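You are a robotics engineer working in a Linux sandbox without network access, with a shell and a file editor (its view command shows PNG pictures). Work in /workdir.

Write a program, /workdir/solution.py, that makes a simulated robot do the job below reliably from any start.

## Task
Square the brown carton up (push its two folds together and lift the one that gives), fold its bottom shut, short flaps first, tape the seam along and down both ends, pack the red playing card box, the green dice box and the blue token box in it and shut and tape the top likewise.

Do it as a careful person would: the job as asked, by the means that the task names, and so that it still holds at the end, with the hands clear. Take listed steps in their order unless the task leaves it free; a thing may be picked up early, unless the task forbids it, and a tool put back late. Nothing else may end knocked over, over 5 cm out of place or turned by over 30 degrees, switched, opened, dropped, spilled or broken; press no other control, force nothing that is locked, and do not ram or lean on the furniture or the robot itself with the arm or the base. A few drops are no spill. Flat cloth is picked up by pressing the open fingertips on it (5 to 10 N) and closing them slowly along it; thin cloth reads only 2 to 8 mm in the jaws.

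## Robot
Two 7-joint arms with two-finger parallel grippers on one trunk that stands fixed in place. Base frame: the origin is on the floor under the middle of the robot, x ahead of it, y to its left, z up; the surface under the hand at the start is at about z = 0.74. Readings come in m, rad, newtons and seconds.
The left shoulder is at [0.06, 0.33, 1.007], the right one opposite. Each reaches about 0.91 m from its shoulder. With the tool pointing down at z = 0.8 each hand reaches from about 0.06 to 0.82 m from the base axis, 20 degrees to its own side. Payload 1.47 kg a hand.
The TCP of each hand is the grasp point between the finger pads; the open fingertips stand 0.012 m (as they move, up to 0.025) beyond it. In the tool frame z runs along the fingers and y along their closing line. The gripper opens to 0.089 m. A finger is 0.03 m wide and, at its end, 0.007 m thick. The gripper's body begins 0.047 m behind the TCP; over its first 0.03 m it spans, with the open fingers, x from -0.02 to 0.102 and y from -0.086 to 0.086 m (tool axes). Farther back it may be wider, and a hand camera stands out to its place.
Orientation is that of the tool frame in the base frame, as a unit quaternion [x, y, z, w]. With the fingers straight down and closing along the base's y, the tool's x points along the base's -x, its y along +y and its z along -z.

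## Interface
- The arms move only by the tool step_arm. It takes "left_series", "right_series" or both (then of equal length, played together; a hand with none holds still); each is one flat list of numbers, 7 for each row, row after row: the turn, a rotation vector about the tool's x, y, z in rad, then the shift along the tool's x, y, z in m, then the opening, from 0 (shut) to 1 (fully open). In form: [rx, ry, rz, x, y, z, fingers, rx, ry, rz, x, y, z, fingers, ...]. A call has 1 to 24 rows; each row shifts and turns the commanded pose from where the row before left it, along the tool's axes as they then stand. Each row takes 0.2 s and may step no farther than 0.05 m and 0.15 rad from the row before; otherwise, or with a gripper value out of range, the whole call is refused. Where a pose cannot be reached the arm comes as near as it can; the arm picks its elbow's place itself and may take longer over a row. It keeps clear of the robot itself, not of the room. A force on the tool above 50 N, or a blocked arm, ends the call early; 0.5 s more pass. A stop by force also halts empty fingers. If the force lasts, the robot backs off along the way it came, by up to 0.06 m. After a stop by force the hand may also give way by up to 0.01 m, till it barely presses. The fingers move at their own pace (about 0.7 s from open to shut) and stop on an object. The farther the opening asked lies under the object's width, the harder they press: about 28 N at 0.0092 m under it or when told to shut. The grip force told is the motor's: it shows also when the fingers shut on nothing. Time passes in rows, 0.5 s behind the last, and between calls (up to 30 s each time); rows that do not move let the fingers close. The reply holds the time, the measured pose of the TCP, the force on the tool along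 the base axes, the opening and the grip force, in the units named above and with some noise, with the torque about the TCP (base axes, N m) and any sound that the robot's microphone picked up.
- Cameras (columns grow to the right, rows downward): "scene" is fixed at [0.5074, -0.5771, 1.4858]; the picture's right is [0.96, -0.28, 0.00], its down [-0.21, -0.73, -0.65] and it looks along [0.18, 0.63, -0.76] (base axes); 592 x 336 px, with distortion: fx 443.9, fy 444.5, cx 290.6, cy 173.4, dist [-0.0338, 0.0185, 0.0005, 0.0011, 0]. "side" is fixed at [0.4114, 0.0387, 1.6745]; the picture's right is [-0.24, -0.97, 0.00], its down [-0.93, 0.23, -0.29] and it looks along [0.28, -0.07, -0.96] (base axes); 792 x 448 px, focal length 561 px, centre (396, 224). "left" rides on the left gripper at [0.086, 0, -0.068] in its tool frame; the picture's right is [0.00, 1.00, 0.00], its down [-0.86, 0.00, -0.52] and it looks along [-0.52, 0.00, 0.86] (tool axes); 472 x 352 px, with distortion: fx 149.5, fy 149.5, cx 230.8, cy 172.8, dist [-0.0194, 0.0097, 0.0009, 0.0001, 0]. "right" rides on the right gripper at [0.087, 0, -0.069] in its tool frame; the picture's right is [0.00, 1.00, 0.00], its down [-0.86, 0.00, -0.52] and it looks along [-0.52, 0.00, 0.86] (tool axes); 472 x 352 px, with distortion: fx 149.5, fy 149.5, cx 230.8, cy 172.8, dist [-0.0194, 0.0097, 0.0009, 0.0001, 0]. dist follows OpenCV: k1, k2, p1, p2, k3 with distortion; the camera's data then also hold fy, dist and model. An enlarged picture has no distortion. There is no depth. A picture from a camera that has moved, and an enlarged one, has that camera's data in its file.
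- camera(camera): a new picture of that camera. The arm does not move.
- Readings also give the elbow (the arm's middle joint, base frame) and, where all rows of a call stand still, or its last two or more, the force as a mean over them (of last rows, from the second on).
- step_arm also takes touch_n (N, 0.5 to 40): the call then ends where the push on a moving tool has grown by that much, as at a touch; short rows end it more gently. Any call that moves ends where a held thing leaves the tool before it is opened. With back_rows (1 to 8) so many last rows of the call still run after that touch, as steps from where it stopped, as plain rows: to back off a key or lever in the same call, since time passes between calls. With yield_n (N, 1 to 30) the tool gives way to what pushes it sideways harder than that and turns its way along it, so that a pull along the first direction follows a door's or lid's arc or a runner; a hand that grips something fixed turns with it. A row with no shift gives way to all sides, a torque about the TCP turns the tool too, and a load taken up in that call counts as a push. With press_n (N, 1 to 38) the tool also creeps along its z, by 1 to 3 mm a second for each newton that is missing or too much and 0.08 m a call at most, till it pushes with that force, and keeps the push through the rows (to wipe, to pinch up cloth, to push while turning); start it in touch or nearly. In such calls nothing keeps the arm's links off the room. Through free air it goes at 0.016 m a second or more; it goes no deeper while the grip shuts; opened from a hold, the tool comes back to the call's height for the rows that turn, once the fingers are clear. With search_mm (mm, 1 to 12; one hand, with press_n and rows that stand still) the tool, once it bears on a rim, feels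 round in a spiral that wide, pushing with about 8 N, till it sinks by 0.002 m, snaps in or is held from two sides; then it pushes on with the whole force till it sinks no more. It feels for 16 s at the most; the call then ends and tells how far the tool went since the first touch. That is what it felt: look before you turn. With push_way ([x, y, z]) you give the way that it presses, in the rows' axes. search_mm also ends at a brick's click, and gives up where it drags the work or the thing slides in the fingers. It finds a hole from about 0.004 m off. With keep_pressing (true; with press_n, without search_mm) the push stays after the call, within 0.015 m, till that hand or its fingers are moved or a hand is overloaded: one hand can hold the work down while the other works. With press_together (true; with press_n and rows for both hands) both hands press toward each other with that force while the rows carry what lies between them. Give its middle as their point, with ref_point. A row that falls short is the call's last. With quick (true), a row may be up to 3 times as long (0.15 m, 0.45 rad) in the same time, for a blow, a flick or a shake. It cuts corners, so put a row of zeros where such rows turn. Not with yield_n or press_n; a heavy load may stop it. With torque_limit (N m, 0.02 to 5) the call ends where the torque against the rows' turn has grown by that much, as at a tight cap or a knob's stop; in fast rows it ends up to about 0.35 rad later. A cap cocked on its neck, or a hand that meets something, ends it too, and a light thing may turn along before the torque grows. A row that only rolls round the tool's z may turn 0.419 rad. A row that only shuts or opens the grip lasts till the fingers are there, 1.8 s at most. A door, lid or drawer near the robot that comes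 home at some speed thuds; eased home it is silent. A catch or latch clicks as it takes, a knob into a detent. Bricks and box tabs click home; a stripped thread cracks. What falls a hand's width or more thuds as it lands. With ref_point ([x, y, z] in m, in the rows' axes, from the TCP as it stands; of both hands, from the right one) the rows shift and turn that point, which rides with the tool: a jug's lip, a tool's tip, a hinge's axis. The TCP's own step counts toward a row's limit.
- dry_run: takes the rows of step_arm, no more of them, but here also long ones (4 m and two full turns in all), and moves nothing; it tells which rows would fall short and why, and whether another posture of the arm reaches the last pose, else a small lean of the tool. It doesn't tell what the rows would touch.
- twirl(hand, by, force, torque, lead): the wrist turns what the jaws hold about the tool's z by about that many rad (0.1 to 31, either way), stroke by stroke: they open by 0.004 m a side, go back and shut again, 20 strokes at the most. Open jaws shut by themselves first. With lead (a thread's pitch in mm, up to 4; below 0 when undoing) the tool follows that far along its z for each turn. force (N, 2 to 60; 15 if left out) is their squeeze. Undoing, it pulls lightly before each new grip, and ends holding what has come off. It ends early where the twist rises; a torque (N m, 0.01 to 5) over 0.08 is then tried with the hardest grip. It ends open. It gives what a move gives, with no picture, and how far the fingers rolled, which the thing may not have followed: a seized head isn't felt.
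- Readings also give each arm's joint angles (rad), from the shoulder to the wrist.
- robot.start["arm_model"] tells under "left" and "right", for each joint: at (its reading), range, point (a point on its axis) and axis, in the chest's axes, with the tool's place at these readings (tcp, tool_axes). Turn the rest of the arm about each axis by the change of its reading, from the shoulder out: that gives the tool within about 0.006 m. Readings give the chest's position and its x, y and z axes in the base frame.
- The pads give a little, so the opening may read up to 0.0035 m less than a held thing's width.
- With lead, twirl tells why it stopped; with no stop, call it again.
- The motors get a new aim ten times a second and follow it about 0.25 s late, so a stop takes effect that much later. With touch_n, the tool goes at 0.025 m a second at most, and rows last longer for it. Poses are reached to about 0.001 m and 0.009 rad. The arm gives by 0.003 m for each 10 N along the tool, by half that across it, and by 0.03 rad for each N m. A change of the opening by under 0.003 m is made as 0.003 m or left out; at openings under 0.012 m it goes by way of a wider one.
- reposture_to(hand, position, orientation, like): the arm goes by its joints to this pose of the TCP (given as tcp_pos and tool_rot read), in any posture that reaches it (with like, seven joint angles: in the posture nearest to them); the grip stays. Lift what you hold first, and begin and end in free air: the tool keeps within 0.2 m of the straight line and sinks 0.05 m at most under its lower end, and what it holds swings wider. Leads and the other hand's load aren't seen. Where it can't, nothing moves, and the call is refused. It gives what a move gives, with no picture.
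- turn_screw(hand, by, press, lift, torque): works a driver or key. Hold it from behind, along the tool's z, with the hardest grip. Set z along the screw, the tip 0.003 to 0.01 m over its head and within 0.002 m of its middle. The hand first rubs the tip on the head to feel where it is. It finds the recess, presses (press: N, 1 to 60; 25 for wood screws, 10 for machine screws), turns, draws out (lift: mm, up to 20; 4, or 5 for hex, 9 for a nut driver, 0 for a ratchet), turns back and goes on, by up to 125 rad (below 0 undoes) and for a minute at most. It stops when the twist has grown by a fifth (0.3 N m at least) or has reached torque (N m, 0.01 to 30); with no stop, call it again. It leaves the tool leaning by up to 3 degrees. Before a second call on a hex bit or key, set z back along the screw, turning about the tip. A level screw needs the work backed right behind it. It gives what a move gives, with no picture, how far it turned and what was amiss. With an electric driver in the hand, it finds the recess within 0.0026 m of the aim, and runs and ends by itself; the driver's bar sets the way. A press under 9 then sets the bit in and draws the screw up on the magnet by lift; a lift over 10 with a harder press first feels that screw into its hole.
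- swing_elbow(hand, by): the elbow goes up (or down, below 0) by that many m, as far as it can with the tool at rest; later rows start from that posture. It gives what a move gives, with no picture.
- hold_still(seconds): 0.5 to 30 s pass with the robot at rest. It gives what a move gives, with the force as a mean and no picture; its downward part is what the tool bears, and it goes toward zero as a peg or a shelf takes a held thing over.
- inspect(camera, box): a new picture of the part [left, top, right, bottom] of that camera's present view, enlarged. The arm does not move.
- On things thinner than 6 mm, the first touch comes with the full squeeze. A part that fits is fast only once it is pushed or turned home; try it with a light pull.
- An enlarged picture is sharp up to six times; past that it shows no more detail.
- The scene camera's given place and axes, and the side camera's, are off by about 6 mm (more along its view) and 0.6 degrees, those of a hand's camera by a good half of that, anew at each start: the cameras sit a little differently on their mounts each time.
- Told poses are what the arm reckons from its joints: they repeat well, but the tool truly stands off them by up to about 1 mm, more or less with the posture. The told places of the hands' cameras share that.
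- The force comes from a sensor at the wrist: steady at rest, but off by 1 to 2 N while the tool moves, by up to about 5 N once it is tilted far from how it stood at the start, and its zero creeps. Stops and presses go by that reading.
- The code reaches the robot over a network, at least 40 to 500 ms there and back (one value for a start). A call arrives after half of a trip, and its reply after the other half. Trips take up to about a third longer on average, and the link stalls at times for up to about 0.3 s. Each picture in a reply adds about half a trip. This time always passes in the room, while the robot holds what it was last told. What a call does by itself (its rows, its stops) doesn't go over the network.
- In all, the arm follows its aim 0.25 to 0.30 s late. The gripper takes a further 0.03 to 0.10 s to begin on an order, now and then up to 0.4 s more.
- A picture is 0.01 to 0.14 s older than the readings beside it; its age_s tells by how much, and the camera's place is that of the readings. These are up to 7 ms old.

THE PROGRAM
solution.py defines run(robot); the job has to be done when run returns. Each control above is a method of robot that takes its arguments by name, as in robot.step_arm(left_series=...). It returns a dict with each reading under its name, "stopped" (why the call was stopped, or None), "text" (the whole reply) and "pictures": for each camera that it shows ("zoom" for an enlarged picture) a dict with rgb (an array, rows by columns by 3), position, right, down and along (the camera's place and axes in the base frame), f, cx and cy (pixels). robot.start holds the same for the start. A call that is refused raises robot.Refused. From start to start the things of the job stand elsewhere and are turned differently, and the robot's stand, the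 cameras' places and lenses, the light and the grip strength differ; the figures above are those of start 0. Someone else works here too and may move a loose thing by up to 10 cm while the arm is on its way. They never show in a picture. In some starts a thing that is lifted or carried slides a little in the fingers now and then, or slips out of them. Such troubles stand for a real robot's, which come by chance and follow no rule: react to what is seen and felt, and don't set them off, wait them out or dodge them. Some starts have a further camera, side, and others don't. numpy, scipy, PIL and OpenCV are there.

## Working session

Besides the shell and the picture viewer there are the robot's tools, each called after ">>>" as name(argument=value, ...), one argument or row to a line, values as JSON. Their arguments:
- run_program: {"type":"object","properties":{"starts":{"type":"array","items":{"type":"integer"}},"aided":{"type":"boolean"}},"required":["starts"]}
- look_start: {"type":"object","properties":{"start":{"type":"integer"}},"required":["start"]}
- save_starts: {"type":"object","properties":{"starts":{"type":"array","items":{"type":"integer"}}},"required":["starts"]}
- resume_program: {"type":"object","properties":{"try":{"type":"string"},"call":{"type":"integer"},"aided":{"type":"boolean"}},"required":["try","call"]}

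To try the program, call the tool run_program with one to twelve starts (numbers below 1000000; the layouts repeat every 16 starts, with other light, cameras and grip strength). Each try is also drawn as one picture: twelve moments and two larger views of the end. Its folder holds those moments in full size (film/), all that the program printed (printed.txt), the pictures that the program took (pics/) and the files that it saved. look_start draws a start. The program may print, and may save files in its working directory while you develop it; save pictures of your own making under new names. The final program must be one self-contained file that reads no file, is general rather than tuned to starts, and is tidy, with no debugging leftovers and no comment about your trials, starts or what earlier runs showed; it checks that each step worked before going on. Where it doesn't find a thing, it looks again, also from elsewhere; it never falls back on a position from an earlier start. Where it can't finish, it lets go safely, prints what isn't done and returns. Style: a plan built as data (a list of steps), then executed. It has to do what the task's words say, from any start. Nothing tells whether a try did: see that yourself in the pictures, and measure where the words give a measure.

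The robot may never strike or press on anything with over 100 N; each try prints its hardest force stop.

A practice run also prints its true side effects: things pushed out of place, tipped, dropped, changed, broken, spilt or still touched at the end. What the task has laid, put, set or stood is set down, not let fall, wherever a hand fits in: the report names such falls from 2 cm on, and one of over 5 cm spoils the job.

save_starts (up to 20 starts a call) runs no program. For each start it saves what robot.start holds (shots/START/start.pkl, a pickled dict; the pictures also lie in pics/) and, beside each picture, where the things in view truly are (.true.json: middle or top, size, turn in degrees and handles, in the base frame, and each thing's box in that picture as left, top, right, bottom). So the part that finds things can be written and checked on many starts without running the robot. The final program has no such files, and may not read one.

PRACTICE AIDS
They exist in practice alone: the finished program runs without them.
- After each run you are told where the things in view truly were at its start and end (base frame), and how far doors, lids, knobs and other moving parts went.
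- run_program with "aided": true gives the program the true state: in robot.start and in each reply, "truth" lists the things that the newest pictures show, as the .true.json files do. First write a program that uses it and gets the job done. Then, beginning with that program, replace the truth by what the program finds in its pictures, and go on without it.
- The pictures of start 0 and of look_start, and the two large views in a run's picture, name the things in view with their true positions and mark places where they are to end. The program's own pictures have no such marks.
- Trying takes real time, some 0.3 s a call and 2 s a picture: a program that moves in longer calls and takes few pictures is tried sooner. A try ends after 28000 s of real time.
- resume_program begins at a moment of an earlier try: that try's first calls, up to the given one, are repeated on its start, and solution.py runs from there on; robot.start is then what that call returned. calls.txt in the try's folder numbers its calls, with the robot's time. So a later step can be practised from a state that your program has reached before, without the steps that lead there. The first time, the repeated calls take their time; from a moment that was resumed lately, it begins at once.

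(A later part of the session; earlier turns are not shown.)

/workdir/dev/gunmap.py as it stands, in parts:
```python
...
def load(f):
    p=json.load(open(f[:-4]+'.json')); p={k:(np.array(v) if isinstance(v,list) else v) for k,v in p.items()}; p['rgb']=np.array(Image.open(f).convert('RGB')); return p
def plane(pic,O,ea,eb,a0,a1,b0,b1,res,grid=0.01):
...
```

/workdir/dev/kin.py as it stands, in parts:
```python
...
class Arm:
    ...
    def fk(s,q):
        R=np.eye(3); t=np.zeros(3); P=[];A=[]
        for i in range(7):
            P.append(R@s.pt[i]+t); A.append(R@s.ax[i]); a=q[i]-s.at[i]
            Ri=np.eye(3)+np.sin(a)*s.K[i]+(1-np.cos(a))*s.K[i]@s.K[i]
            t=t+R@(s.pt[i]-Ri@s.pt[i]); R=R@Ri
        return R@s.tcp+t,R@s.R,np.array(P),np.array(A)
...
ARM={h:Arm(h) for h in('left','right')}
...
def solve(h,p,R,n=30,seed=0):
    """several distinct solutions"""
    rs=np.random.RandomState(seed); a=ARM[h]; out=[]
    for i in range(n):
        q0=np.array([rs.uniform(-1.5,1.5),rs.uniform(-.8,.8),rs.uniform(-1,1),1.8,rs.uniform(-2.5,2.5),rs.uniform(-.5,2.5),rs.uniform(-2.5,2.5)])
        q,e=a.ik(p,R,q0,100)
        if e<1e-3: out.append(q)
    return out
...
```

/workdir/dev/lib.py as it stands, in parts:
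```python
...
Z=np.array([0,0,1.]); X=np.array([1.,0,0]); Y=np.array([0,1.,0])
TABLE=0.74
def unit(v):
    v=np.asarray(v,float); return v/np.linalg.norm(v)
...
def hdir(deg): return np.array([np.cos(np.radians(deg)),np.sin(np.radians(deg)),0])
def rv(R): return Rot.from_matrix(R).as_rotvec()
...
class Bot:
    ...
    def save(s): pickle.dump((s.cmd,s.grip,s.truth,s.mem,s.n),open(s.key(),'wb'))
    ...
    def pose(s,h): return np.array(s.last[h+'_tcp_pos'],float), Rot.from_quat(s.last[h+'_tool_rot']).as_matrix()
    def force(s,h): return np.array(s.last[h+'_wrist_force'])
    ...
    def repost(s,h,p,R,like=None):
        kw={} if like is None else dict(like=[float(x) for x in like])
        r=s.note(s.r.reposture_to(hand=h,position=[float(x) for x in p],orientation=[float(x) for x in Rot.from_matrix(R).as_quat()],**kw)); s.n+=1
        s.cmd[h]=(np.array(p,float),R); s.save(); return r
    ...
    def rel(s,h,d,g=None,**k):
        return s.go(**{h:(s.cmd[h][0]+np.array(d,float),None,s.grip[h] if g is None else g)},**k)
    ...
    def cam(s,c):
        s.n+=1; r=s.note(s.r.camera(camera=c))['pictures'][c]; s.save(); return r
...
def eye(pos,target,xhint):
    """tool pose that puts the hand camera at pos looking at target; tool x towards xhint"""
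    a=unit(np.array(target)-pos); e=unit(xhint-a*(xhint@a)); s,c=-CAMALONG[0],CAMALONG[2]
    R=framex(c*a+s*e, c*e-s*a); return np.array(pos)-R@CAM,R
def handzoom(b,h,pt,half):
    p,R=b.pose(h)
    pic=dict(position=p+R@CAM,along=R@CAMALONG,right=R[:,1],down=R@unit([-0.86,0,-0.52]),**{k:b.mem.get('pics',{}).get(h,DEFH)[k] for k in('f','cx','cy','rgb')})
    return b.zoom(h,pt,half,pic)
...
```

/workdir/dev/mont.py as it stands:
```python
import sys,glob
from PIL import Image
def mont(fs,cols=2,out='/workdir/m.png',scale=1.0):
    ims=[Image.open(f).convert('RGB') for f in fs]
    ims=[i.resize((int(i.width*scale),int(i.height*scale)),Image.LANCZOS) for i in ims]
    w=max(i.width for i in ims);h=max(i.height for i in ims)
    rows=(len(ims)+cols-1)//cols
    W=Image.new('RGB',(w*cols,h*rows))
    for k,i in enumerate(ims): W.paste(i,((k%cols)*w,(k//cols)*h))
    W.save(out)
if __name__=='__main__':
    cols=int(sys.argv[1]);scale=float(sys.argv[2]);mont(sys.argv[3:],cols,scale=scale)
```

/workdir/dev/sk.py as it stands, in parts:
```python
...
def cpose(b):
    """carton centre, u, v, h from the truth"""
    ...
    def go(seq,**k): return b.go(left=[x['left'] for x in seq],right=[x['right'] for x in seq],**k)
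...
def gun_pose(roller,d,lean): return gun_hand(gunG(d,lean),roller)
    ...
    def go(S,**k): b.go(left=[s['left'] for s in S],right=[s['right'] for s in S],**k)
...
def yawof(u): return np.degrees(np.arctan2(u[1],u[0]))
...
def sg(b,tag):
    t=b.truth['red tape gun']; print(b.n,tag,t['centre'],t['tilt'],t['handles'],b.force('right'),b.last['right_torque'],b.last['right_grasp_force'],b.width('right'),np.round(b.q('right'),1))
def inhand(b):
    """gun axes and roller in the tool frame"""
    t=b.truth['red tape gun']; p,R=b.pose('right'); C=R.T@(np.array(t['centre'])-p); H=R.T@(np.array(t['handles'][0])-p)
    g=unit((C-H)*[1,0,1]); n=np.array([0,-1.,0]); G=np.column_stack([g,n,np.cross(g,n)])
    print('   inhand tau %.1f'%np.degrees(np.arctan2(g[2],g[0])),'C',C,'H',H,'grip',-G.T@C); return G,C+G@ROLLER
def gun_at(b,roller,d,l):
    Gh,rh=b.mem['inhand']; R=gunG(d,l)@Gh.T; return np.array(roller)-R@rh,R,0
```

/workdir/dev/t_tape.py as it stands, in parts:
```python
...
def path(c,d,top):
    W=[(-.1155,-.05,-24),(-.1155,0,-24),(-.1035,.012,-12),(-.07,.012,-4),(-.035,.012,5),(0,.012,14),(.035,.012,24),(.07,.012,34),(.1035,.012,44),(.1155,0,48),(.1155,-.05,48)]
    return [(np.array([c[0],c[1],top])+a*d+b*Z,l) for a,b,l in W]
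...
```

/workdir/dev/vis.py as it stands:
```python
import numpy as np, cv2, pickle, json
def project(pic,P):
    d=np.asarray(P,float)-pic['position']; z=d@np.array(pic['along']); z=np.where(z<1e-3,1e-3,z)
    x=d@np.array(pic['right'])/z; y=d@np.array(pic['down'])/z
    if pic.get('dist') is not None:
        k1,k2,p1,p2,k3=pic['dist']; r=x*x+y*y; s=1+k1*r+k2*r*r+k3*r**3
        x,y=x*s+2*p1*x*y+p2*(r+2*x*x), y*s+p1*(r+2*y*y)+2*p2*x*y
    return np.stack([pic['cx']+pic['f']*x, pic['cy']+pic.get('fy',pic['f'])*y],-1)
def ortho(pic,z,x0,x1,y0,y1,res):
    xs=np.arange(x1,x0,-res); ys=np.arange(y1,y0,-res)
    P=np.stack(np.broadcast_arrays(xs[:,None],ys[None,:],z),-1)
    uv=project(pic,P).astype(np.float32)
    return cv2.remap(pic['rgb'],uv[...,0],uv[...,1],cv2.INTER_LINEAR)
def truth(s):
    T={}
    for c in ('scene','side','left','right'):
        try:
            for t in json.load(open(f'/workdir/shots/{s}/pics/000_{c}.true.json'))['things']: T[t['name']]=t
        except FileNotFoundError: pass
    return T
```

>>> resume_program(
  try="033_start9",
  call=105,
  aided=true,
)

```text
start 9: the program ran to its end; ended at 224 s after 15 calls; force stops 0; side effects: prize tape gun is still touched; picture: runs/034_start9/film.png
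truly, at the start (base frame, m): brown carton middle [0.554, -0.09, 0.742], turned -97.0 degrees; red playing card box middle [0.437, 0.085, 0.75], turned 177.0 degrees; brown carton inside top [0.515, -0.085, 0.813], turned -97.0 degrees; green dice box middle [0.586, 0.078, 0.758], turned -167.0 degrees; blue token box middle [0.704, 0.138, 0.756], turned 75.0 degrees; brown carton back wall middle [0.536, -0.229, 0.751], turned to 178.0 degrees (shut 90.0, open 0.0); brown carton back bottom flap middle [0.455, -0.219, 0.751], turned to 0.0 degrees (shut 90.0, open 0.0); brown carton back top flap middle [0.616, -0.24, 0.751], turned to 0.0 degrees (shut 90.0, open 0.0); brown carton right top flap middle [0.609, -0.269, 0.744], turned to -0.0 degrees (shut 90.0, open 0.0); brown carton left wall middle [0.558, -0.06, 0.748], turned to 2.0 degrees (shut 90.0, open 0.0); brown carton front bottom flap middle [0.473, -0.08, 0.742], turned to 0.0 degrees (shut 90.0, open 0.0); brown carton front top flap middle [0.635, -0.101, 0.742], turned to 0.0 degrees (shut 90.0, open 0.0); brown carton left bottom flap middle [0.481, -0.05, 0.748], turned to 0.0 degrees (shut 90.0, open 0.0); brown carton left top flap middle [0.635, -0.07, 0.748], turned to 0.0 degrees (shut 90.0, open 0.0); red tape gun middle [0.72, -0.455, 0.769], turned -10.0 degrees; valve spool middle [0.561, -0.615, 0.764], turned -87.0 degrees
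truly, at the end (base frame, m): brown carton middle [0.443, -0.177, 0.856], turned -64.0 degrees; red playing card box middle [0.437, 0.085, 0.75], turned 177.0 degrees; brown carton inside top [0.508, -0.145, 0.896], turned -64.0 degrees; green dice box middle [0.586, 0.078, 0.758], turned -167.0 degrees; blue token box middle [0.704, 0.138, 0.756], turned 75.0 degrees; red tape gun middle [0.449, -0.024, 1.049], turned -65.0 degrees; brown carton left bottom flap middle [0.479, -0.086, 0.898], turned to 89.6 degrees (shut 90.0, open 0.0); brown carton left wall middle [0.463, -0.054, 0.856], turned to 90.1 degrees (shut 90.0, open 0.0); brown carton front bottom flap middle [0.475, -0.161, 0.902], turned to 89.5 degrees (shut 90.0, open 0.0); brown carton back bottom flap middle [0.54, -0.129, 0.903], turned to 89.3 degrees (shut 90.0, open 0.0); brown carton back wall middle [0.572, -0.113, 0.856], turned to 89.9 degrees (shut 90.0, open 0.0); brown carton right bottom flap middle [0.537, -0.205, 0.898], turned to 89.6 degrees (shut 90.0, open 0.0); brown carton left top flap middle [0.463, -0.054, 0.779], turned to -0.0 degrees (shut 90.0, open 0.0); brown carton back top flap middle [0.571, -0.114, 0.775], turned to 1.5 degrees (shut 90.0, open 0.0); brown carton right wall middle [0.553, -0.237, 0.856], turned to 90.1 degrees (shut 90.0, open 0.0); brown carton right top flap middle [0.553, -0.237, 0.779], turned to -0.0 degrees (shut 90.0, open 0.0)
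truly, parts that move: brown carton back wall turns from 90 (shut) to 0 (open) degrees: 178 at the start, 89.9 to 178 on the way, 89.9 at the end; brown carton back bottom flap turns from 90 (shut) to 0 (open) degrees: 0 at the start, 0 to 89.3 on the way, 89.3 at the end; brown carton back top flap turns from 90 (shut) to 0 (open) degrees: 0 at the start, 0 to 1.5 on the way, 1.5 at the end; brown carton right top flap turns from 90 (shut) to 0 (open) degrees: -0 at the start, -0 to -0 on the way, -0 at the end; brown carton left wall turns from 90 (shut) to 0 (open) degrees: 2 at the start, 2 to 90.1 on the way, 90.1 at the end; brown carton front bottom flap turns from 90 (shut) to 0 (open) degrees: 0 at the start, 0 to 89.5 on the way, 89.5 at the end; brown carton front top flap turns from 90 (shut) to 0 (open) degrees: 0 at the start, 0 to 0 on the way, 0 at the end; brown carton left bottom flap turns from 90 (shut) to 0 (open) degrees: 0 at the start, 0 to 89.6 on the way, 89.6 at the end
roached as far as the arm can: row 1 (row 1: the arm would meet the robot's body; short by 0.005 m and 0.017 rad)
110 (0.11, 0.008, 45) roller [79.5 -0.3 13.1] F [1.5 0.7 4.8] box [ -0.3   0.   -0.  -63.9] bb=89.3 fb=89.4  [-0.5 -1.   1.2  2.2  0.3  0.7  3.1]
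    TEXT 111 right hand out of reach, approached as far as the arm can: row 1 (row 1: the arm would meet the robot's body; short by 0.005 m and 0.0 rad)
111 (0.114, 0, 45) roller [79.5 -0.3 13.1] F [1.7 0.6 4.9] box [ -0.3   0.   -0.  -63.9] bb=89.3 fb=89.4  [-0.5 -1.   1.2  2.2  0.3  0.7  3.1]
    TEXT 112 right hand out of reach, approached as far as the arm can: row 1 (row 1: the arm would meet the robot's body; short by 0.005 m and 0.0 rad)
112 (0.1145, -0.015, 45) roller [79.5 -0.3 13.1] F [1.8 0.7 5.2] box [ -0.3   0.   -0.  -63.9] bb=89.3 fb=89.4  [-0.5 -1.   1.2  2.2  0.3  0.7  3.1]
    TEXT 113 right hand out of reach, approached as far as the arm can: row 1 (row 1: the arm would meet the robot's body; short by 0.005 m and 0.0 rad)
113 (0.1145, -0.03, 45) roller [79.5 -0.3 13.1] F [1.7 0.7 5. ] box [ -0.3   0.   -0.  -63.9] bb=89.3 fb=89.4  [-0.5 -1.   1.2  2.2  0.3  0.7  3.1]
    TEXT 114 right hand out of reach, approached as far as the arm can: row 1 (row 1: the arm would meet the robot's body; short by 0.004 m and 0.0 rad)
114 (0.1145, -0.05, 45) roller [79.7 -0.4 13. ] F [1.9 0.6 6.1] box [ -0.3   0.   -0.  -63.9] bb=89.3 fb=89.4  [-0.5 -1.   1.2  2.2  0.3  0.7  3.1]
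    TEXT 116 right hand out of reach, approached as far as the arm can: row 1 (row 1: the arm would meet the robot's body; short by 0.005 m and 0.0 rad)
116 (0.1145, -0.05, 40) roller [79.6 -0.3 12.9] F [2.1 0.7 6.3] box [ -0.3   0.   -0.  -63.9] bb=89.3 fb=89.4  [-0.5 -1.   1.2  2.2  0.3  0.7  3.1]
    TEXT 117 right hand out of reach, approached as far as the arm can: row 1 (row 1: the arm would meet the robot's body; short by 0.005 m and 0.0 rad)
117 (0.1145, -0.05, 35) roller [79.6 -0.3 12.9] F [2.3 0.6 6.4] box [ -0.3   0.   -0.  -63.9] bb=89.3 fb=89.4  [-0.5 -1.   1.2  2.2  0.3  0.7  3.1]
    TEXT 118 the right forearm leant on something, up to 59 N | heard: rip | hardest press of base, trunk or arm so far: 59 N
[118] ABORT t=224 stop=stopped in row 11 (right hand): the arm was blocked (forearm on the robot's body); the commanded pose is now the measured one
   l p=[0.5    0.329  1.0034] err=[ 0.  -1.   3.4] 0.3deg F=[ 0.2  0.  -0.1] w=0.0163
   r p=[0.4261 0.0102 1.0662] err=[0. 0. 0.] 0.0deg F=[0.1 0.9 2.7] w=0.0315
```

```bash
cd /workdir; head -12 runs/034_start9/printed.txt | cut -c1-220; python dev/mont.py 2 1.0 runs/034_start9/film/$(ls runs/034_start9/film | tail -2 | head -1) $(ls runs/034_start9/pics/*.png | tail -3); python - <<'E'
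import pickle,numpy as np
s=pickle.load(open('/workdir/shots/9/start.pkl','rb'))
m=s['arm_model']['right']
for k in m: print(k,np.round(m[k],3).tolist())
E
```

```text
105 left off roller [-27.3  -0.6  13.6] F [-0.4  0.2  6.6] box [ -0.3   0.   -0.  -63.9] bb=89.3 fb=89.4  [ 0.  -0.5  0.2  2.4  0.4  0.5  2.7]
    TEXT 107 heard: rip, rip, rip
107 (0.02, 0.0105, 20) roller [20.2  0.1 13.8] F [0.4 0.7 6.4] box [ -0.3   0.   -0.  -63.9] bb=89.3 fb=89.4  [-0.4 -0.7  0.8  2.4  0.4  0.6  2.8]
    TEXT 108 heard: rip, rip
108 (0.06, 0.0105, 35) roller [59.9 -0.8 13.5] F [1.  0.6 3.1] box [ -0.3   0.   -0.  -63.9] bb=89.3 fb=89.4  [-0.6 -1.1  1.2  2.3  0.5  0.7  2.8]
    TEXT 109 right hand out of reach, approached as far as the arm can: row 8 (row 8: the arm would meet the robot's body; short by 0.004 m and 0.0 rad) | heard: rip
109 (0.1, 0.0105, 45) roller [79.4 -0.2 13.2] F [1.4 0.6 4.3] box [ -0.3   0.   -0.  -63.9] bb=89.3 fb=89.4  [-0.5 -1.   1.2  2.2  0.3  0.7  3.1]
    TEXT 110 right hand out of reach, approached as far as the arm can: row 1 (row 1: the arm would meet the robot's body; short by 0.005 m and 0.017 rad)
110 (0.11, 0.008, 45) roller [79.5 -0.3 13.1] F [1.5 0.7 4.8] box [ -0.3   0.   -0.  -63.9] bb=89.3 fb=89.4  [-0.5 -1.   1.2  2.2  0.3  0.7  3.1]
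    TEXT 111 right hand out of reach, approached as far as the arm can: row 1 (row 1: the arm would meet the robot's body; short by 0.005 m and 0.0 rad)
111 (0.114, 0, 45) roller [79.5 -0.3 13.1] F [1.7 0.6 4.9] box [ -0.3   0.   -0.  -63.9] bb=89.3 fb=89.4  [-0.5 -1.   1.2  2.2  0.3  0.7  3.1]
    TEXT 112 right hand out of reach, approached as far as the arm can: row 1 (row 1: the arm would meet the robot's body; short by 0.005 m and 0.0 rad)
at [2.032, -0.788, -1.43, 1.888, -0.785, 1.445, -2.358]
range [[-3.054, 3.054], [-2.025, 2.059], [-3.054, 3.054], [-0.052, 3.159], [-3.054, 3.054], [-1.658, 3.107], [-3.054, 3.054]]
point [[0.06, -0.33, 0.0], [0.06, -0.33, 0.0], [0.152, -0.516, 0.207], [0.197, -0.488, 0.212], [0.481, -0.282, 0.223], [0.481, -0.282, 0.223], [0.535, -0.228, 0.126]]
axis [[0.0, 0.0, 1.0], [-0.896, -0.445, 0.0], [0.315, -0.635, 0.705], [-0.436, 0.563, 0.702], [0.703, 0.701, -0.125], [-0.706, 0.708, 0.001], [-0.001, 0.001, -1.0]]Traceback (most recent call last):
  File "<stdin>", line 4, in <module>
    return _wrapfunc(a, 'round', decimals=decimals, out=out)
    return _wrapit(obj, method, *args, **kwds)
    result = getattr(arr, method)(*args, **kwds)
numpy._core._exceptions._UFuncOutputCastingError: Cannot cast ufunc 'multiply' output from dtype('float64') to dtype('bool') with casting rule 'same_kind'
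```

View /workdir/m.png

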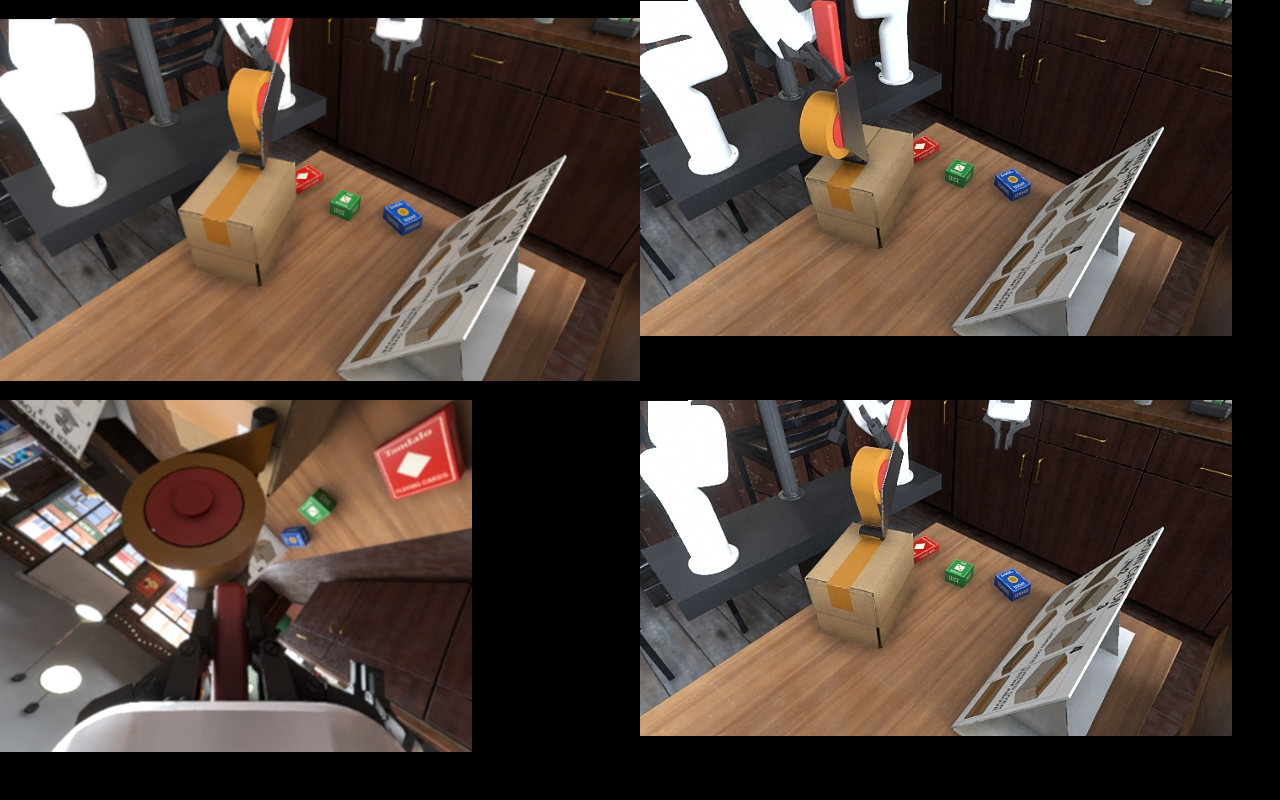

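```bash
cd /workdir
cat > dev/t3.py <<'E'
from kin import *
import json
s=pickle.load(open('/workdir/shots/9/start.pkl','rb')); pic=s['pictures']['scene']
def ray(u,v): return np.array(pic['along'])+np.array(pic['right'])*(u-pic['cx'])/pic['f']+np.array(pic['down'])*(v-pic['cy'])/pic['f']
for u,v in((151,94),(139,92),(163,92),(72,159),(255,80)):
    r=ray(u,v); P=np.array(pic['position']); print((u,v),P+r*(0.74-P[2])/r[2])
A=ARM['right']
for q in ([-0.5,-1.,1.2,2.2,0.3,0.7,3.05],):
    p,R,P,ax=A.fk(np.array(q)); print(p,P)
E
cd dev; python t3.py; cd ..; python dev/mont.py 2 1.0 shots/9/pics/000_scene.png shots/4/pics/000_scene.png shots/0/pics/000_side.png shots/7/pics/000_scene.png
```

```text
(151, 94) [-0.0964  0.0036  0.74  ]
(139, 92) [-0.1382 -0.018   0.74  ]
(163, 92) [-0.079   0.0395  0.74  ]
(72, 159) [ 0.0619 -0.329   0.74  ]
(255, 80) [0.0837 0.3177 0.74  ]
[0.4149 0.0305 1.1049] [[ 0.06   -0.33    1.007 ]
 [ 0.06   -0.33    1.007 ]
 [-0.1563 -0.2118  1.1653]
 [-0.1238 -0.1738  1.1813]
 [ 0.1782  0.0037  1.2046]
 [ 0.1782  0.0037  1.2046]
 [ 0.294   0.0441  1.1923]]
```

View /workdir/m.png

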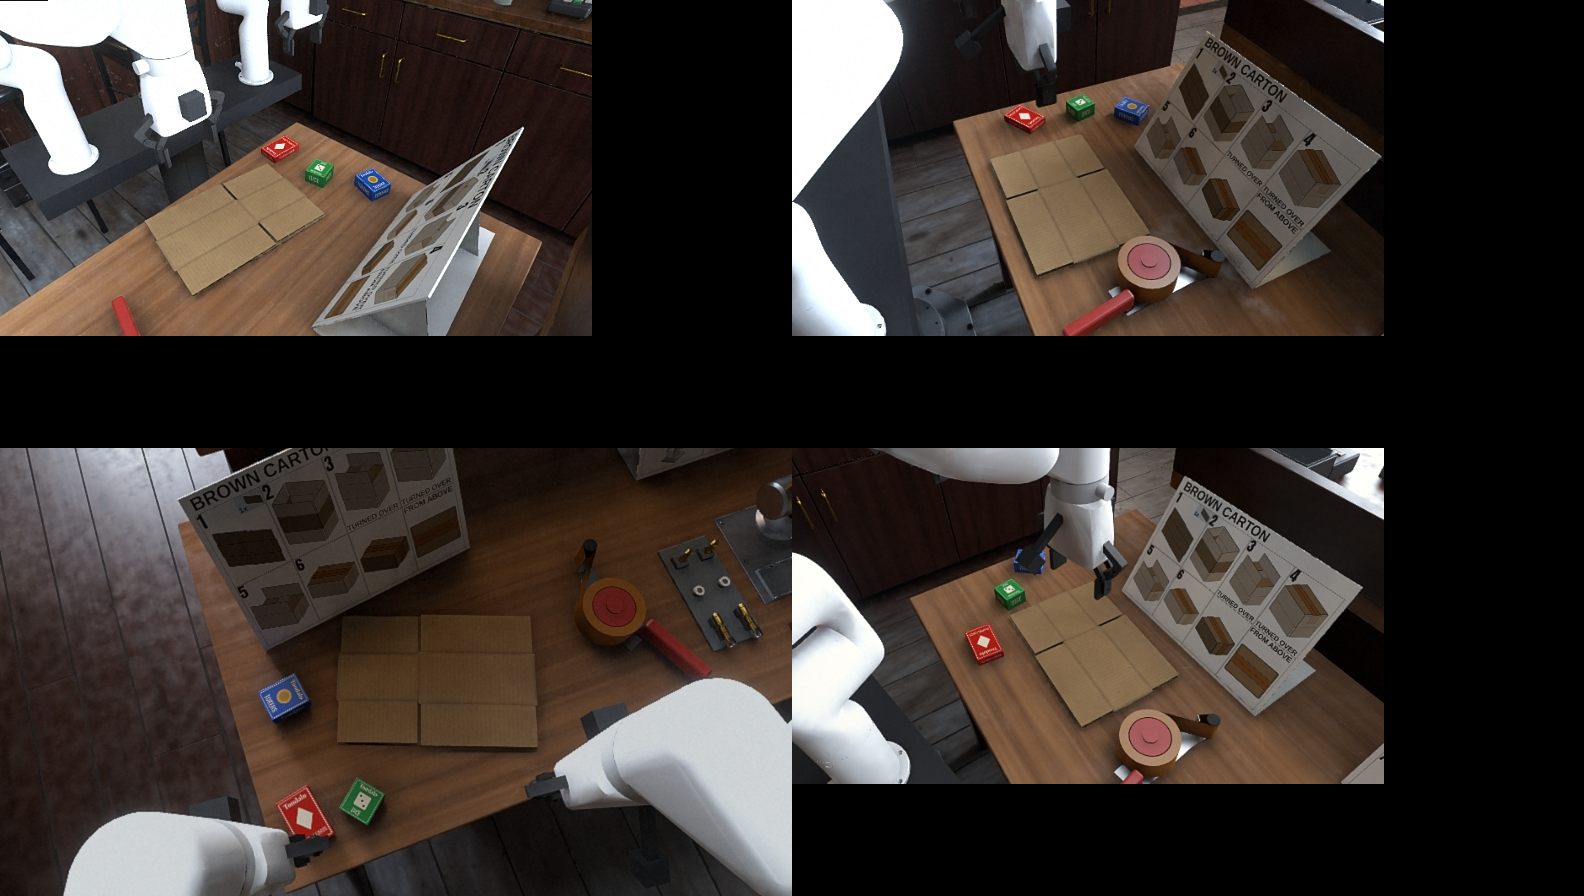

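```bash
cd /workdir; cat >> dev/kin.py <<'E'
def swivel(h,q):
    """elbow angle about shoulder-wrist: 0 = up, + = outward/forward side"""
    p,R,P,A=ARM[h].fk(q); a=unit(P[4]-P[1]); e=P[3]-P[1]; up=unit(Z-a*(Z@a)); side=np.cross(a,up)*(1 if h=='right' else -1)
    return np.degrees(np.arctan2(e@side,e@up))
def iksw(h,p,R,q,sw,it=60):
    """IK with given swivel, ignoring limits"""
    a=ARM[h]; q=np.array(q,float)
    for _ in range(it):
        p0,R0,P,A=a.fk(q); s0=swivel(h,q); e=np.r_[p-p0,0.3*rv(R@R0.T),0.2*np.radians((sw-s0+180)%360-180)]
        if np.linalg.norm(e)<2e-4: break
        js=[0.2*np.radians((swivel(h,q+1e-4*np.eye(7)[i])-s0+180)%360-180)/1e-4 if i<4 else 0 for i in range(7)]
        J=np.vstack([np.cross(A,p0-P).T,0.3*A.T,js]); d=J.T@np.linalg.solve(J@J.T+1e-5*np.eye(7),e); q+=d*min(1,0.3/np.abs(d).max())
    return q,np.linalg.norm(e)
E
cat > dev/t2.py <<'E'
from kin import *
import sk
sk.TAU=48
for c,yaw in (((.507,-.146),116),((.55,-.22),100),((.5,-.3),90)):
  d=hdir(yaw); print(c,yaw)
  for s,z,l in ((-.1155,-.05,-15),(0,.012,15),(.1155,-.05,45)):
    p,R=sk.gun_pose(np.array([c[0],c[1],0.903+z])+s*d,d,l); q0=np.array([0.3,-0.1,0,2.1,0.3,0.7,2.5])
    for sw in (-30,0,30,60):
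        q,e=iksw('right',p,R,q0+[sw/60,0,-sw/60,0,-sw/60,0,0],sw); P=ARM['right'].fk(q)[2]
        print('  ',l,sw,np.round(q,2),'%.3f'%e,'elbow',np.round(P[3],2),'wrist',np.round(P[4],2))
E
cd dev; python t2.py
```

```text
(0.507, -0.146) 116
   -15 -30 [-1.62 -0.48  1.23  2.14  1.31  1.16  1.85] 0.000 elbow [ 0.12 -0.21  1.28] wrist [ 0.42 -0.38  1.22]
   -15 0 [-0.17 -0.12  0.    2.18  0.91  0.76  2.04] 0.000 elbow [ 0.08 -0.33  1.3 ] wrist [ 0.41 -0.39  1.21]
   -15 30 [ 1.22 -0.49 -1.24  2.25  0.19  0.52  2.53] 0.000 elbow [ 0.06 -0.46  1.27] wrist [ 0.4  -0.41  1.19]
   -15 60 [ 1.42 -0.96 -1.34  2.21 -0.68  0.64  3.14] 0.000 elbow [ 0.08 -0.57  1.18] wrist [ 0.41 -0.46  1.16]
   15 -30 [-0.3  -0.64  0.69  2.39  0.41  0.52  2.75] 0.000 elbow [-0.07 -0.26  1.27] wrist [ 0.27 -0.17  1.24]
   15 0 [ 0.48 -0.48  0.    2.39 -0.43  0.53  3.36] 0.000 elbow [-0.02 -0.37  1.29] wrist [ 0.29 -0.21  1.25]
   15 30 [ 1.33 -0.63 -0.66  2.33 -1.02  0.82  3.76] 0.000 elbow [ 0.06 -0.47  1.27] wrist [ 0.31 -0.23  1.27]
   15 60 [ 1.82 -0.97 -0.86  2.29 -1.36  1.23  3.91] 0.000 elbow [ 0.15 -0.53  1.2 ] wrist [ 0.32 -0.23  1.27]
   45 -30 [-0.5  -0.48  1.53  2.17 -0.7   0.8   3.92] 0.000 elbow [-0.03 -0.22  1.27] wrist [0.19 0.03 1.16]
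   45 0 [ 1.21  0.03 -0.01  2.12 -1.16  1.16  4.18] 0.000 elbow [ 0.08 -0.27  1.3 ] wrist [0.2  0.04 1.18]
   45 30 [ 2.96 -0.48 -1.54  2.09 -1.47  1.58  4.27] 0.000 elbow [ 0.2  -0.3   1.27] wrist [0.2  0.04 1.18]
   45 60 [ 3.04 -0.94 -1.37  2.1  -1.78  2.02  4.25] 0.000 elbow [ 0.29 -0.3   1.19] wrist [0.2  0.04 1.18]
(0.55, -0.22) 100
   -15 -30 [-1.67 -0.49  1.15  2.2   1.32  1.05  1.94] 0.000 elbow [ 0.12 -0.22  1.28] wrist [ 0.4  -0.42  1.21]
   -15 0 [-0.3  -0.16  0.    2.24  0.9   0.65  2.14] 0.000 elbow [ 0.06 -0.33  1.3 ] wrist [ 0.39 -0.43  1.2 ]
   -15 30 [ 0.99 -0.5  -1.18  2.31  0.07  0.43  2.72] 0.000 elbow [ 0.03 -0.46  1.27] wrist [ 0.37 -0.46  1.18]
   -15 60 [ 1.23 -0.97 -1.31  2.25 -0.83  0.61  3.35] 0.000 elbow [ 0.03 -0.57  1.18] wrist [ 0.37 -0.51  1.16]
   15 -30 [-0.57 -0.58  0.79  2.32  0.26  0.52  2.98] 0.000 elbow [-0.03 -0.23  1.27] wrist [ 0.32 -0.19  1.24]
   15 0 [ 0.34 -0.39  0.    2.3  -0.57  0.59  3.57] 0.000 elbow [ 0.   -0.35  1.3 ] wrist [ 0.33 -0.24  1.26]
   15 30 [ 1.31 -0.57 -0.76  2.24 -1.1   0.92  3.91] 0.000 elbow [ 0.06 -0.46  1.27] wrist [ 0.34 -0.25  1.27]
   15 60 [ 1.79 -0.93 -0.93  2.21 -1.43  1.34  4.03] 0.000 elbow [ 0.15 -0.53  1.21] wrist [ 0.35 -0.25  1.28]
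   45 -30 [-1.05 -0.51  1.83  1.96 -0.66  0.89  3.92] 0.000 elbow [ 0.03 -0.17  1.26] wrist [0.29 0.04 1.16]
   45 0 [ 0.99  0.2  -0.    1.91 -1.12  1.23  4.16] 0.000 elbow [ 0.12 -0.24  1.28] wrist [0.3  0.04 1.18]
   45 30 [ 3.07 -0.51 -1.85  1.89 -1.47  1.62  4.26] 0.000 elbow [ 0.22 -0.29  1.26] wrist [0.31 0.04 1.18]
   45 60 [ 3.   -0.94 -1.51  1.9  -1.81  2.02  4.23] 0.000 elbow [ 0.3  -0.31  1.18] wrist [0.31 0.04 1.18]
(0.5, -0.3) 90
   -15 -30 [-1.59 -0.58  0.84  2.37  1.28  1.12  1.89] 0.000 elbow [ 0.1  -0.2   1.27] wrist [ 0.31 -0.47  1.22]
   -15 0 [-0.55 -0.36  0.    2.42  0.9   0.71  2.1 ] 0.000 elbow [ 0.01 -0.3   1.3 ] wrist [ 0.3  -0.48  1.21]
   -15 30 [ 0.42 -0.59 -0.87  2.49  0.15  0.48  2.63] 0.000 elbow [-0.05 -0.42  1.27] wrist [ 0.28 -0.5   1.18]
   -15 60 [ 0.78 -1.   -1.16  2.44 -0.73  0.62  3.27] 0.000 elbow [-0.07 -0.53  1.18] wrist [ 0.28 -0.54  1.16]
   15 -30 [-0.44 -0.73  0.55  2.48  0.14  0.58  3.08] 0.000 elbow [-0.07 -0.24  1.26] wrist [ 0.28 -0.24  1.24]
   15 0 [ 0.23 -0.6   0.    2.45 -0.57  0.67  3.61] 0.000 elbow [-0.06 -0.36  1.28] wrist [ 0.28 -0.28  1.26]
   15 30 [ 0.97 -0.72 -0.53  2.39 -1.05  0.99  3.93] 0.000 elbow [-0.01 -0.48  1.26] wrist [ 0.29 -0.3   1.27]
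   15 60 [ 1.49 -1.01 -0.74  2.36 -1.35  1.41  4.07] 0.000 elbow [ 0.08 -0.56  1.2 ] wrist [ 0.3  -0.3   1.28]
   45 -30 [-0.9  -0.49  1.63  2.09 -0.65  0.97  3.97] 0.000 elbow [ 0.01 -0.19  1.26] wrist [ 0.29 -0.    1.16]
   45 0 [ 0.93  0.09 -0.    2.04 -1.08  1.31  4.23] 0.000 elbow [ 0.11 -0.27  1.29] wrist [ 0.31 -0.    1.18]
   45 30 [ 2.8  -0.48 -1.65  2.01 -1.4   1.71  4.34] 0.000 elbow [ 0.21 -0.33  1.27] wrist [ 0.31 -0.    1.19]
   45 60 [ 2.83 -0.94 -1.41  2.01 -1.71  2.13  4.35] 0.000 elbow [ 0.3  -0.35  1.19] wrist [ 0.31 -0.    1.19]
```

```bash
cd /workdir; cat dev/gunmap.py; ls runs/01[5-8]_start4/pics/*zoom.png; grep -i gun runs/016_start4/printed.txt | head -3; python -c "
import json
for t in json.load(open('/workdir/shots/4/pics/000_scene.true.json'))['things']:
    if 'gun' in t['name']: print(t)"
```

```text
import sys; sys.path.insert(0,'/workdir/dev')
from vis import *
from PIL import Image
def load(f):
    p=json.load(open(f[:-4]+'.json')); p={k:(np.array(v) if isinstance(v,list) else v) for k,v in p.items()}; p['rgb']=np.array(Image.open(f).convert('RGB')); return p
def plane(pic,O,ea,eb,a0,a1,b0,b1,res,grid=0.01):
    A=np.arange(a0,a1,res);B=np.arange(b1,b0,-res)
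    P=O+A[None,:,None]*ea+B[:,None,None]*eb
    uv=project(pic,P).astype(np.float32); im=cv2.remap(pic['rgb'],uv[...,0],uv[...,1],cv2.INTER_CUBIC)
    im=(255*(im/255)**0.7).astype(np.uint8); ov=im.copy()
    for a in np.arange(np.ceil(a0/grid),a1/grid):
        x=int((a*grid-a0)/res); cv2.line(ov,(x,0),(x,9999),(255,255,0) if a%5==0 else (0,255,255),1)
        if a%5==0: cv2.putText(im,f'{a*grid:.2f}',(x+2,14),0,0.5,(255,255,255),1); cv2.putText(ov,f'{a*grid:.2f}',(x+2,14),0,0.5,(255,255,255),1)
    for a in np.arange(np.ceil(b0/grid),b1/grid):
        y=int((b1-a*grid)/res); cv2.line(ov,(0,y),(9999,y),(255,255,0) if a%5==0 else (0,255,255),1)
        if a%5==0: cv2.putText(im,f'{a*grid:.2f}',(2,y-2),0,0.5,(255,255,255),1); cv2.putText(ov,f'{a*grid:.2f}',(2,y-2),0,0.5,(255,255,255),1)
    return cv2.addWeighted(im,0.75,ov,0.25,0)
runs/015_start4/pics/002_zoom.png
runs/015_start4/pics/005_zoom.png
runs/015_start4/pics/007_zoom.png
runs/015_start4/pics/010_zoom.png
runs/016_start4/pics/002_zoom.png
runs/016_start4/pics/004_zoom.png
runs/016_start4/pics/007_zoom.png
runs/016_start4/pics/009_zoom.png
runs/016_start4/pics/012_zoom.png
runs/017_start4/pics/012_zoom.png
runs/017_start4/pics/019_zoom.png
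runs/017_start4/pics/021_zoom.png
{'name': 'red tape gun', 'centre': [0.535, -0.432, 0.769], 'size': [0.307, 0.125, 0.058], 'yaw': 11.0, 'tilt': 0, 'foot_top_z': [0.74, 0.798], 'handles': [[0.446, -0.466, 0.769]], 'box': [270, 236, 432, 346]}
```

```bash
cd /workdir; cat > dev/t4.py <<'E'
from gunmap import *
from lib import hdir,Z
g=hdir(11); n=np.cross(Z,g); ims=[]
for f,z in (('runs/015_start4/pics/002_zoom.png',0.743),('runs/015_start4/pics/005_zoom.png',0.743),('runs/016_start4/pics/002_zoom.png',0.743),('runs/016_start4/pics/007_zoom.png',0.743)):
    p=load('/workdir/'+f); print(p['position'])
    ims.append(plane(p,np.array([0.535,-0.432,z]),g,n,-0.17,0.19,-0.1,0.09,0.0005))
Image.fromarray(np.vstack([np.hstack(ims[:2]),np.hstack(ims[2:])])).save('/workdir/m.png')
E
cd dev; python t4.py
```

```text
[ 0.6059 -0.3758  0.9732]
[ 0.5049 -0.3913  0.9942]
[ 0.6035 -0.3901  0.9992]
[ 0.5703 -0.4247  1.0119]
```

View /workdir/m.png

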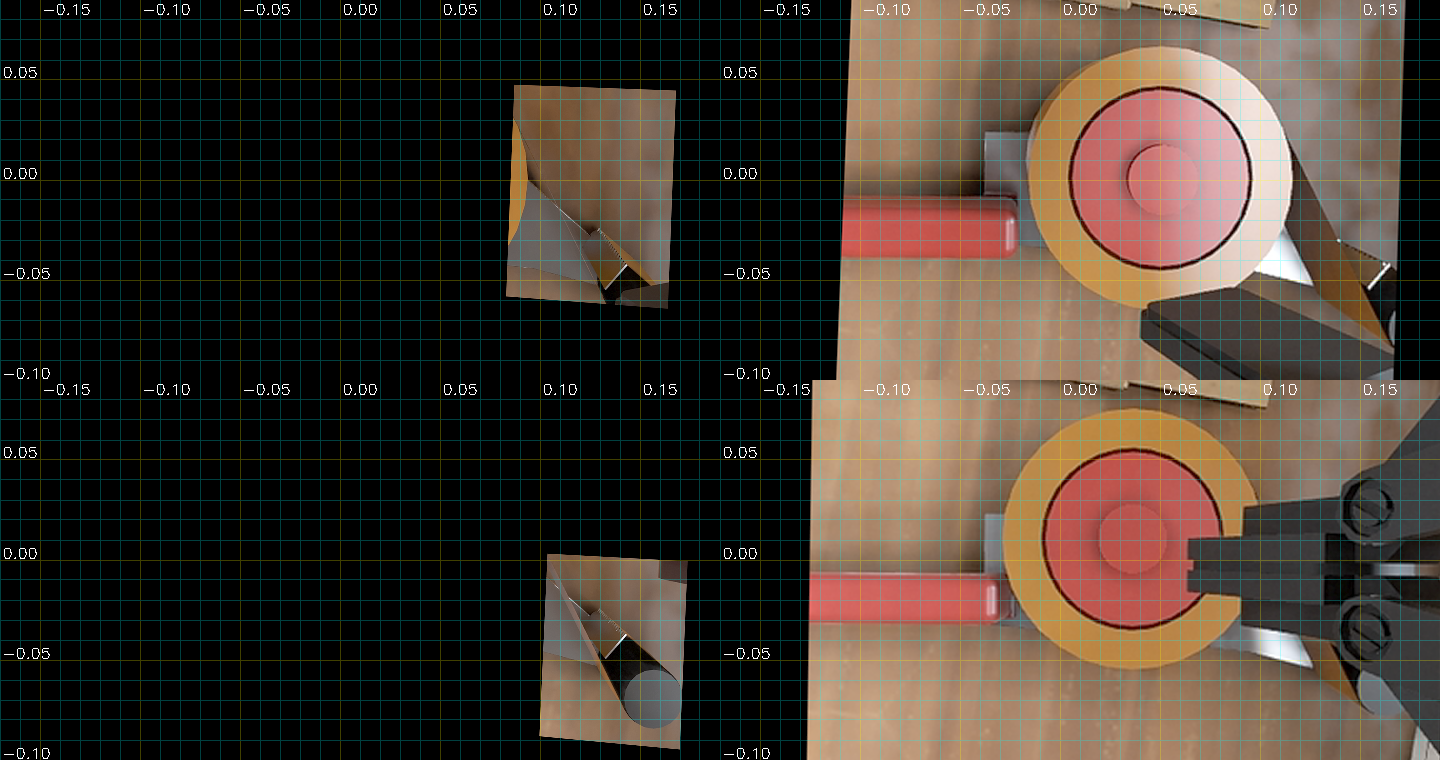

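```bash
cd /workdir; cat > solution.py <<'E'
import sys,time; sys.path.insert(0,'/workdir/dev')
from sk import *
from kin import *
def run(robot):
    b=Bot(robot); c,u=b.mem['c']; top=TABLE+0.116+0.04725; d=-u; b.holding=True; w=np.cross(Z,d)
    b.mem['inhand']=inhand(b)
    P=lambda s,z,l:gun_at(b,np.array([c[0],c[1],top+z])+s*d,d,l)
    p,R,_=P(-0.17,0.03,5); q,e=iksw('right',p,R,[1.5,-0.8,-1.1,2.2,-0.9,0.8,-2.7],60); print(q,e)
    for j7 in (-0.5,q[6]):
        q1=np.r_[q[:6],j7]; p1,R1=ARM['right'].fk(q1)[:2]; b.repost('right',p1,R1,q1); sg(b,'repost')
    b.mem['inhand']=inhand(b)
    b.go(right=P(-0.125,-0.05,5),hold=2); F0=b.force('right'); b.mem['F0']=F0
    def log(tag):
        p,R=b.pose('right'); r=p+R@b.mem['inhand'][1]-[c[0],c[1],top]; F=b.force('right')-F0; cc,uu,_,_=cpose(b)
        print(b.n,tag,'roller',np.round([1e3*r@d,1e3*r@w,1e3*r[2]],1),'F',np.round([F@d,F@w,F[2]],1),'box',np.round([1e3*(cc-c)@d,1e3*(cc-c)@w,1e3*(cc-c)[2],yawof(uu)],1),np.round(b.q('right'),1),'sw %.0f'%swivel('right',b.q('right')))
        if b.short: raise SystemExit
    b.rel('left',-0.002*Z,step=0.002,hold=2)
    b.go(right=P(-.1095,-.05,5),step=0.004,hold=2); log('wall')
    b.go(right=[P(*x) for x in((-.1095,-.015,5),(-.110,0,5),(-.108,.007,5),(-.1,.0105,5),(-.05,.0105,5))],step=0.007,hold=1); log('edge')
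    b.holding=False; b.go(left=[(b.cmd['left'][0]+0.02*Z+0.01*d,None),([0.45,0.4,1.0],None)]); b.holding=True
    for s,z,l in ((0.02,.0105,20),(.06,.0105,35),(.1,.0105,45),(.110,.008,45),(.114,0,45),(.1145,-.015,45),(.1145,-.03,45),(.1145,-.05,45),(.1145,-.05,40),(.1145,-.05,35),(.1145,-.055,30),(.1145,-.06,25)):
        b.go(right=P(s,z,l),step=0.005,turn=0.06,hold=2); log((s,z,l))
        if z==-.05 and l==45: b.cam('right')
    b.cam('right'); b.go(right=P(.15,-.05,25),step=0.005,hold=2); log('away'); b.cam('right'); b.go(right=P(.16,.05,25),step=0.02,hold=2); log('up')
    b.go(right=P(-.15,.1,5)); b.cam('scene'); b.go(left=eye(c+0.25*d+0.2*Z,c+0.1*d,d)); b.cam('left'); handzoom(b,'left',c+0.1*d+0.03*Z,0.1)
    b.repost('left',*eye(np.array([0.5,0.15,1.25]),np.array([-0.1,0,1.15]),Z)); b.cam('left')
E
```

```text
(no output)
```

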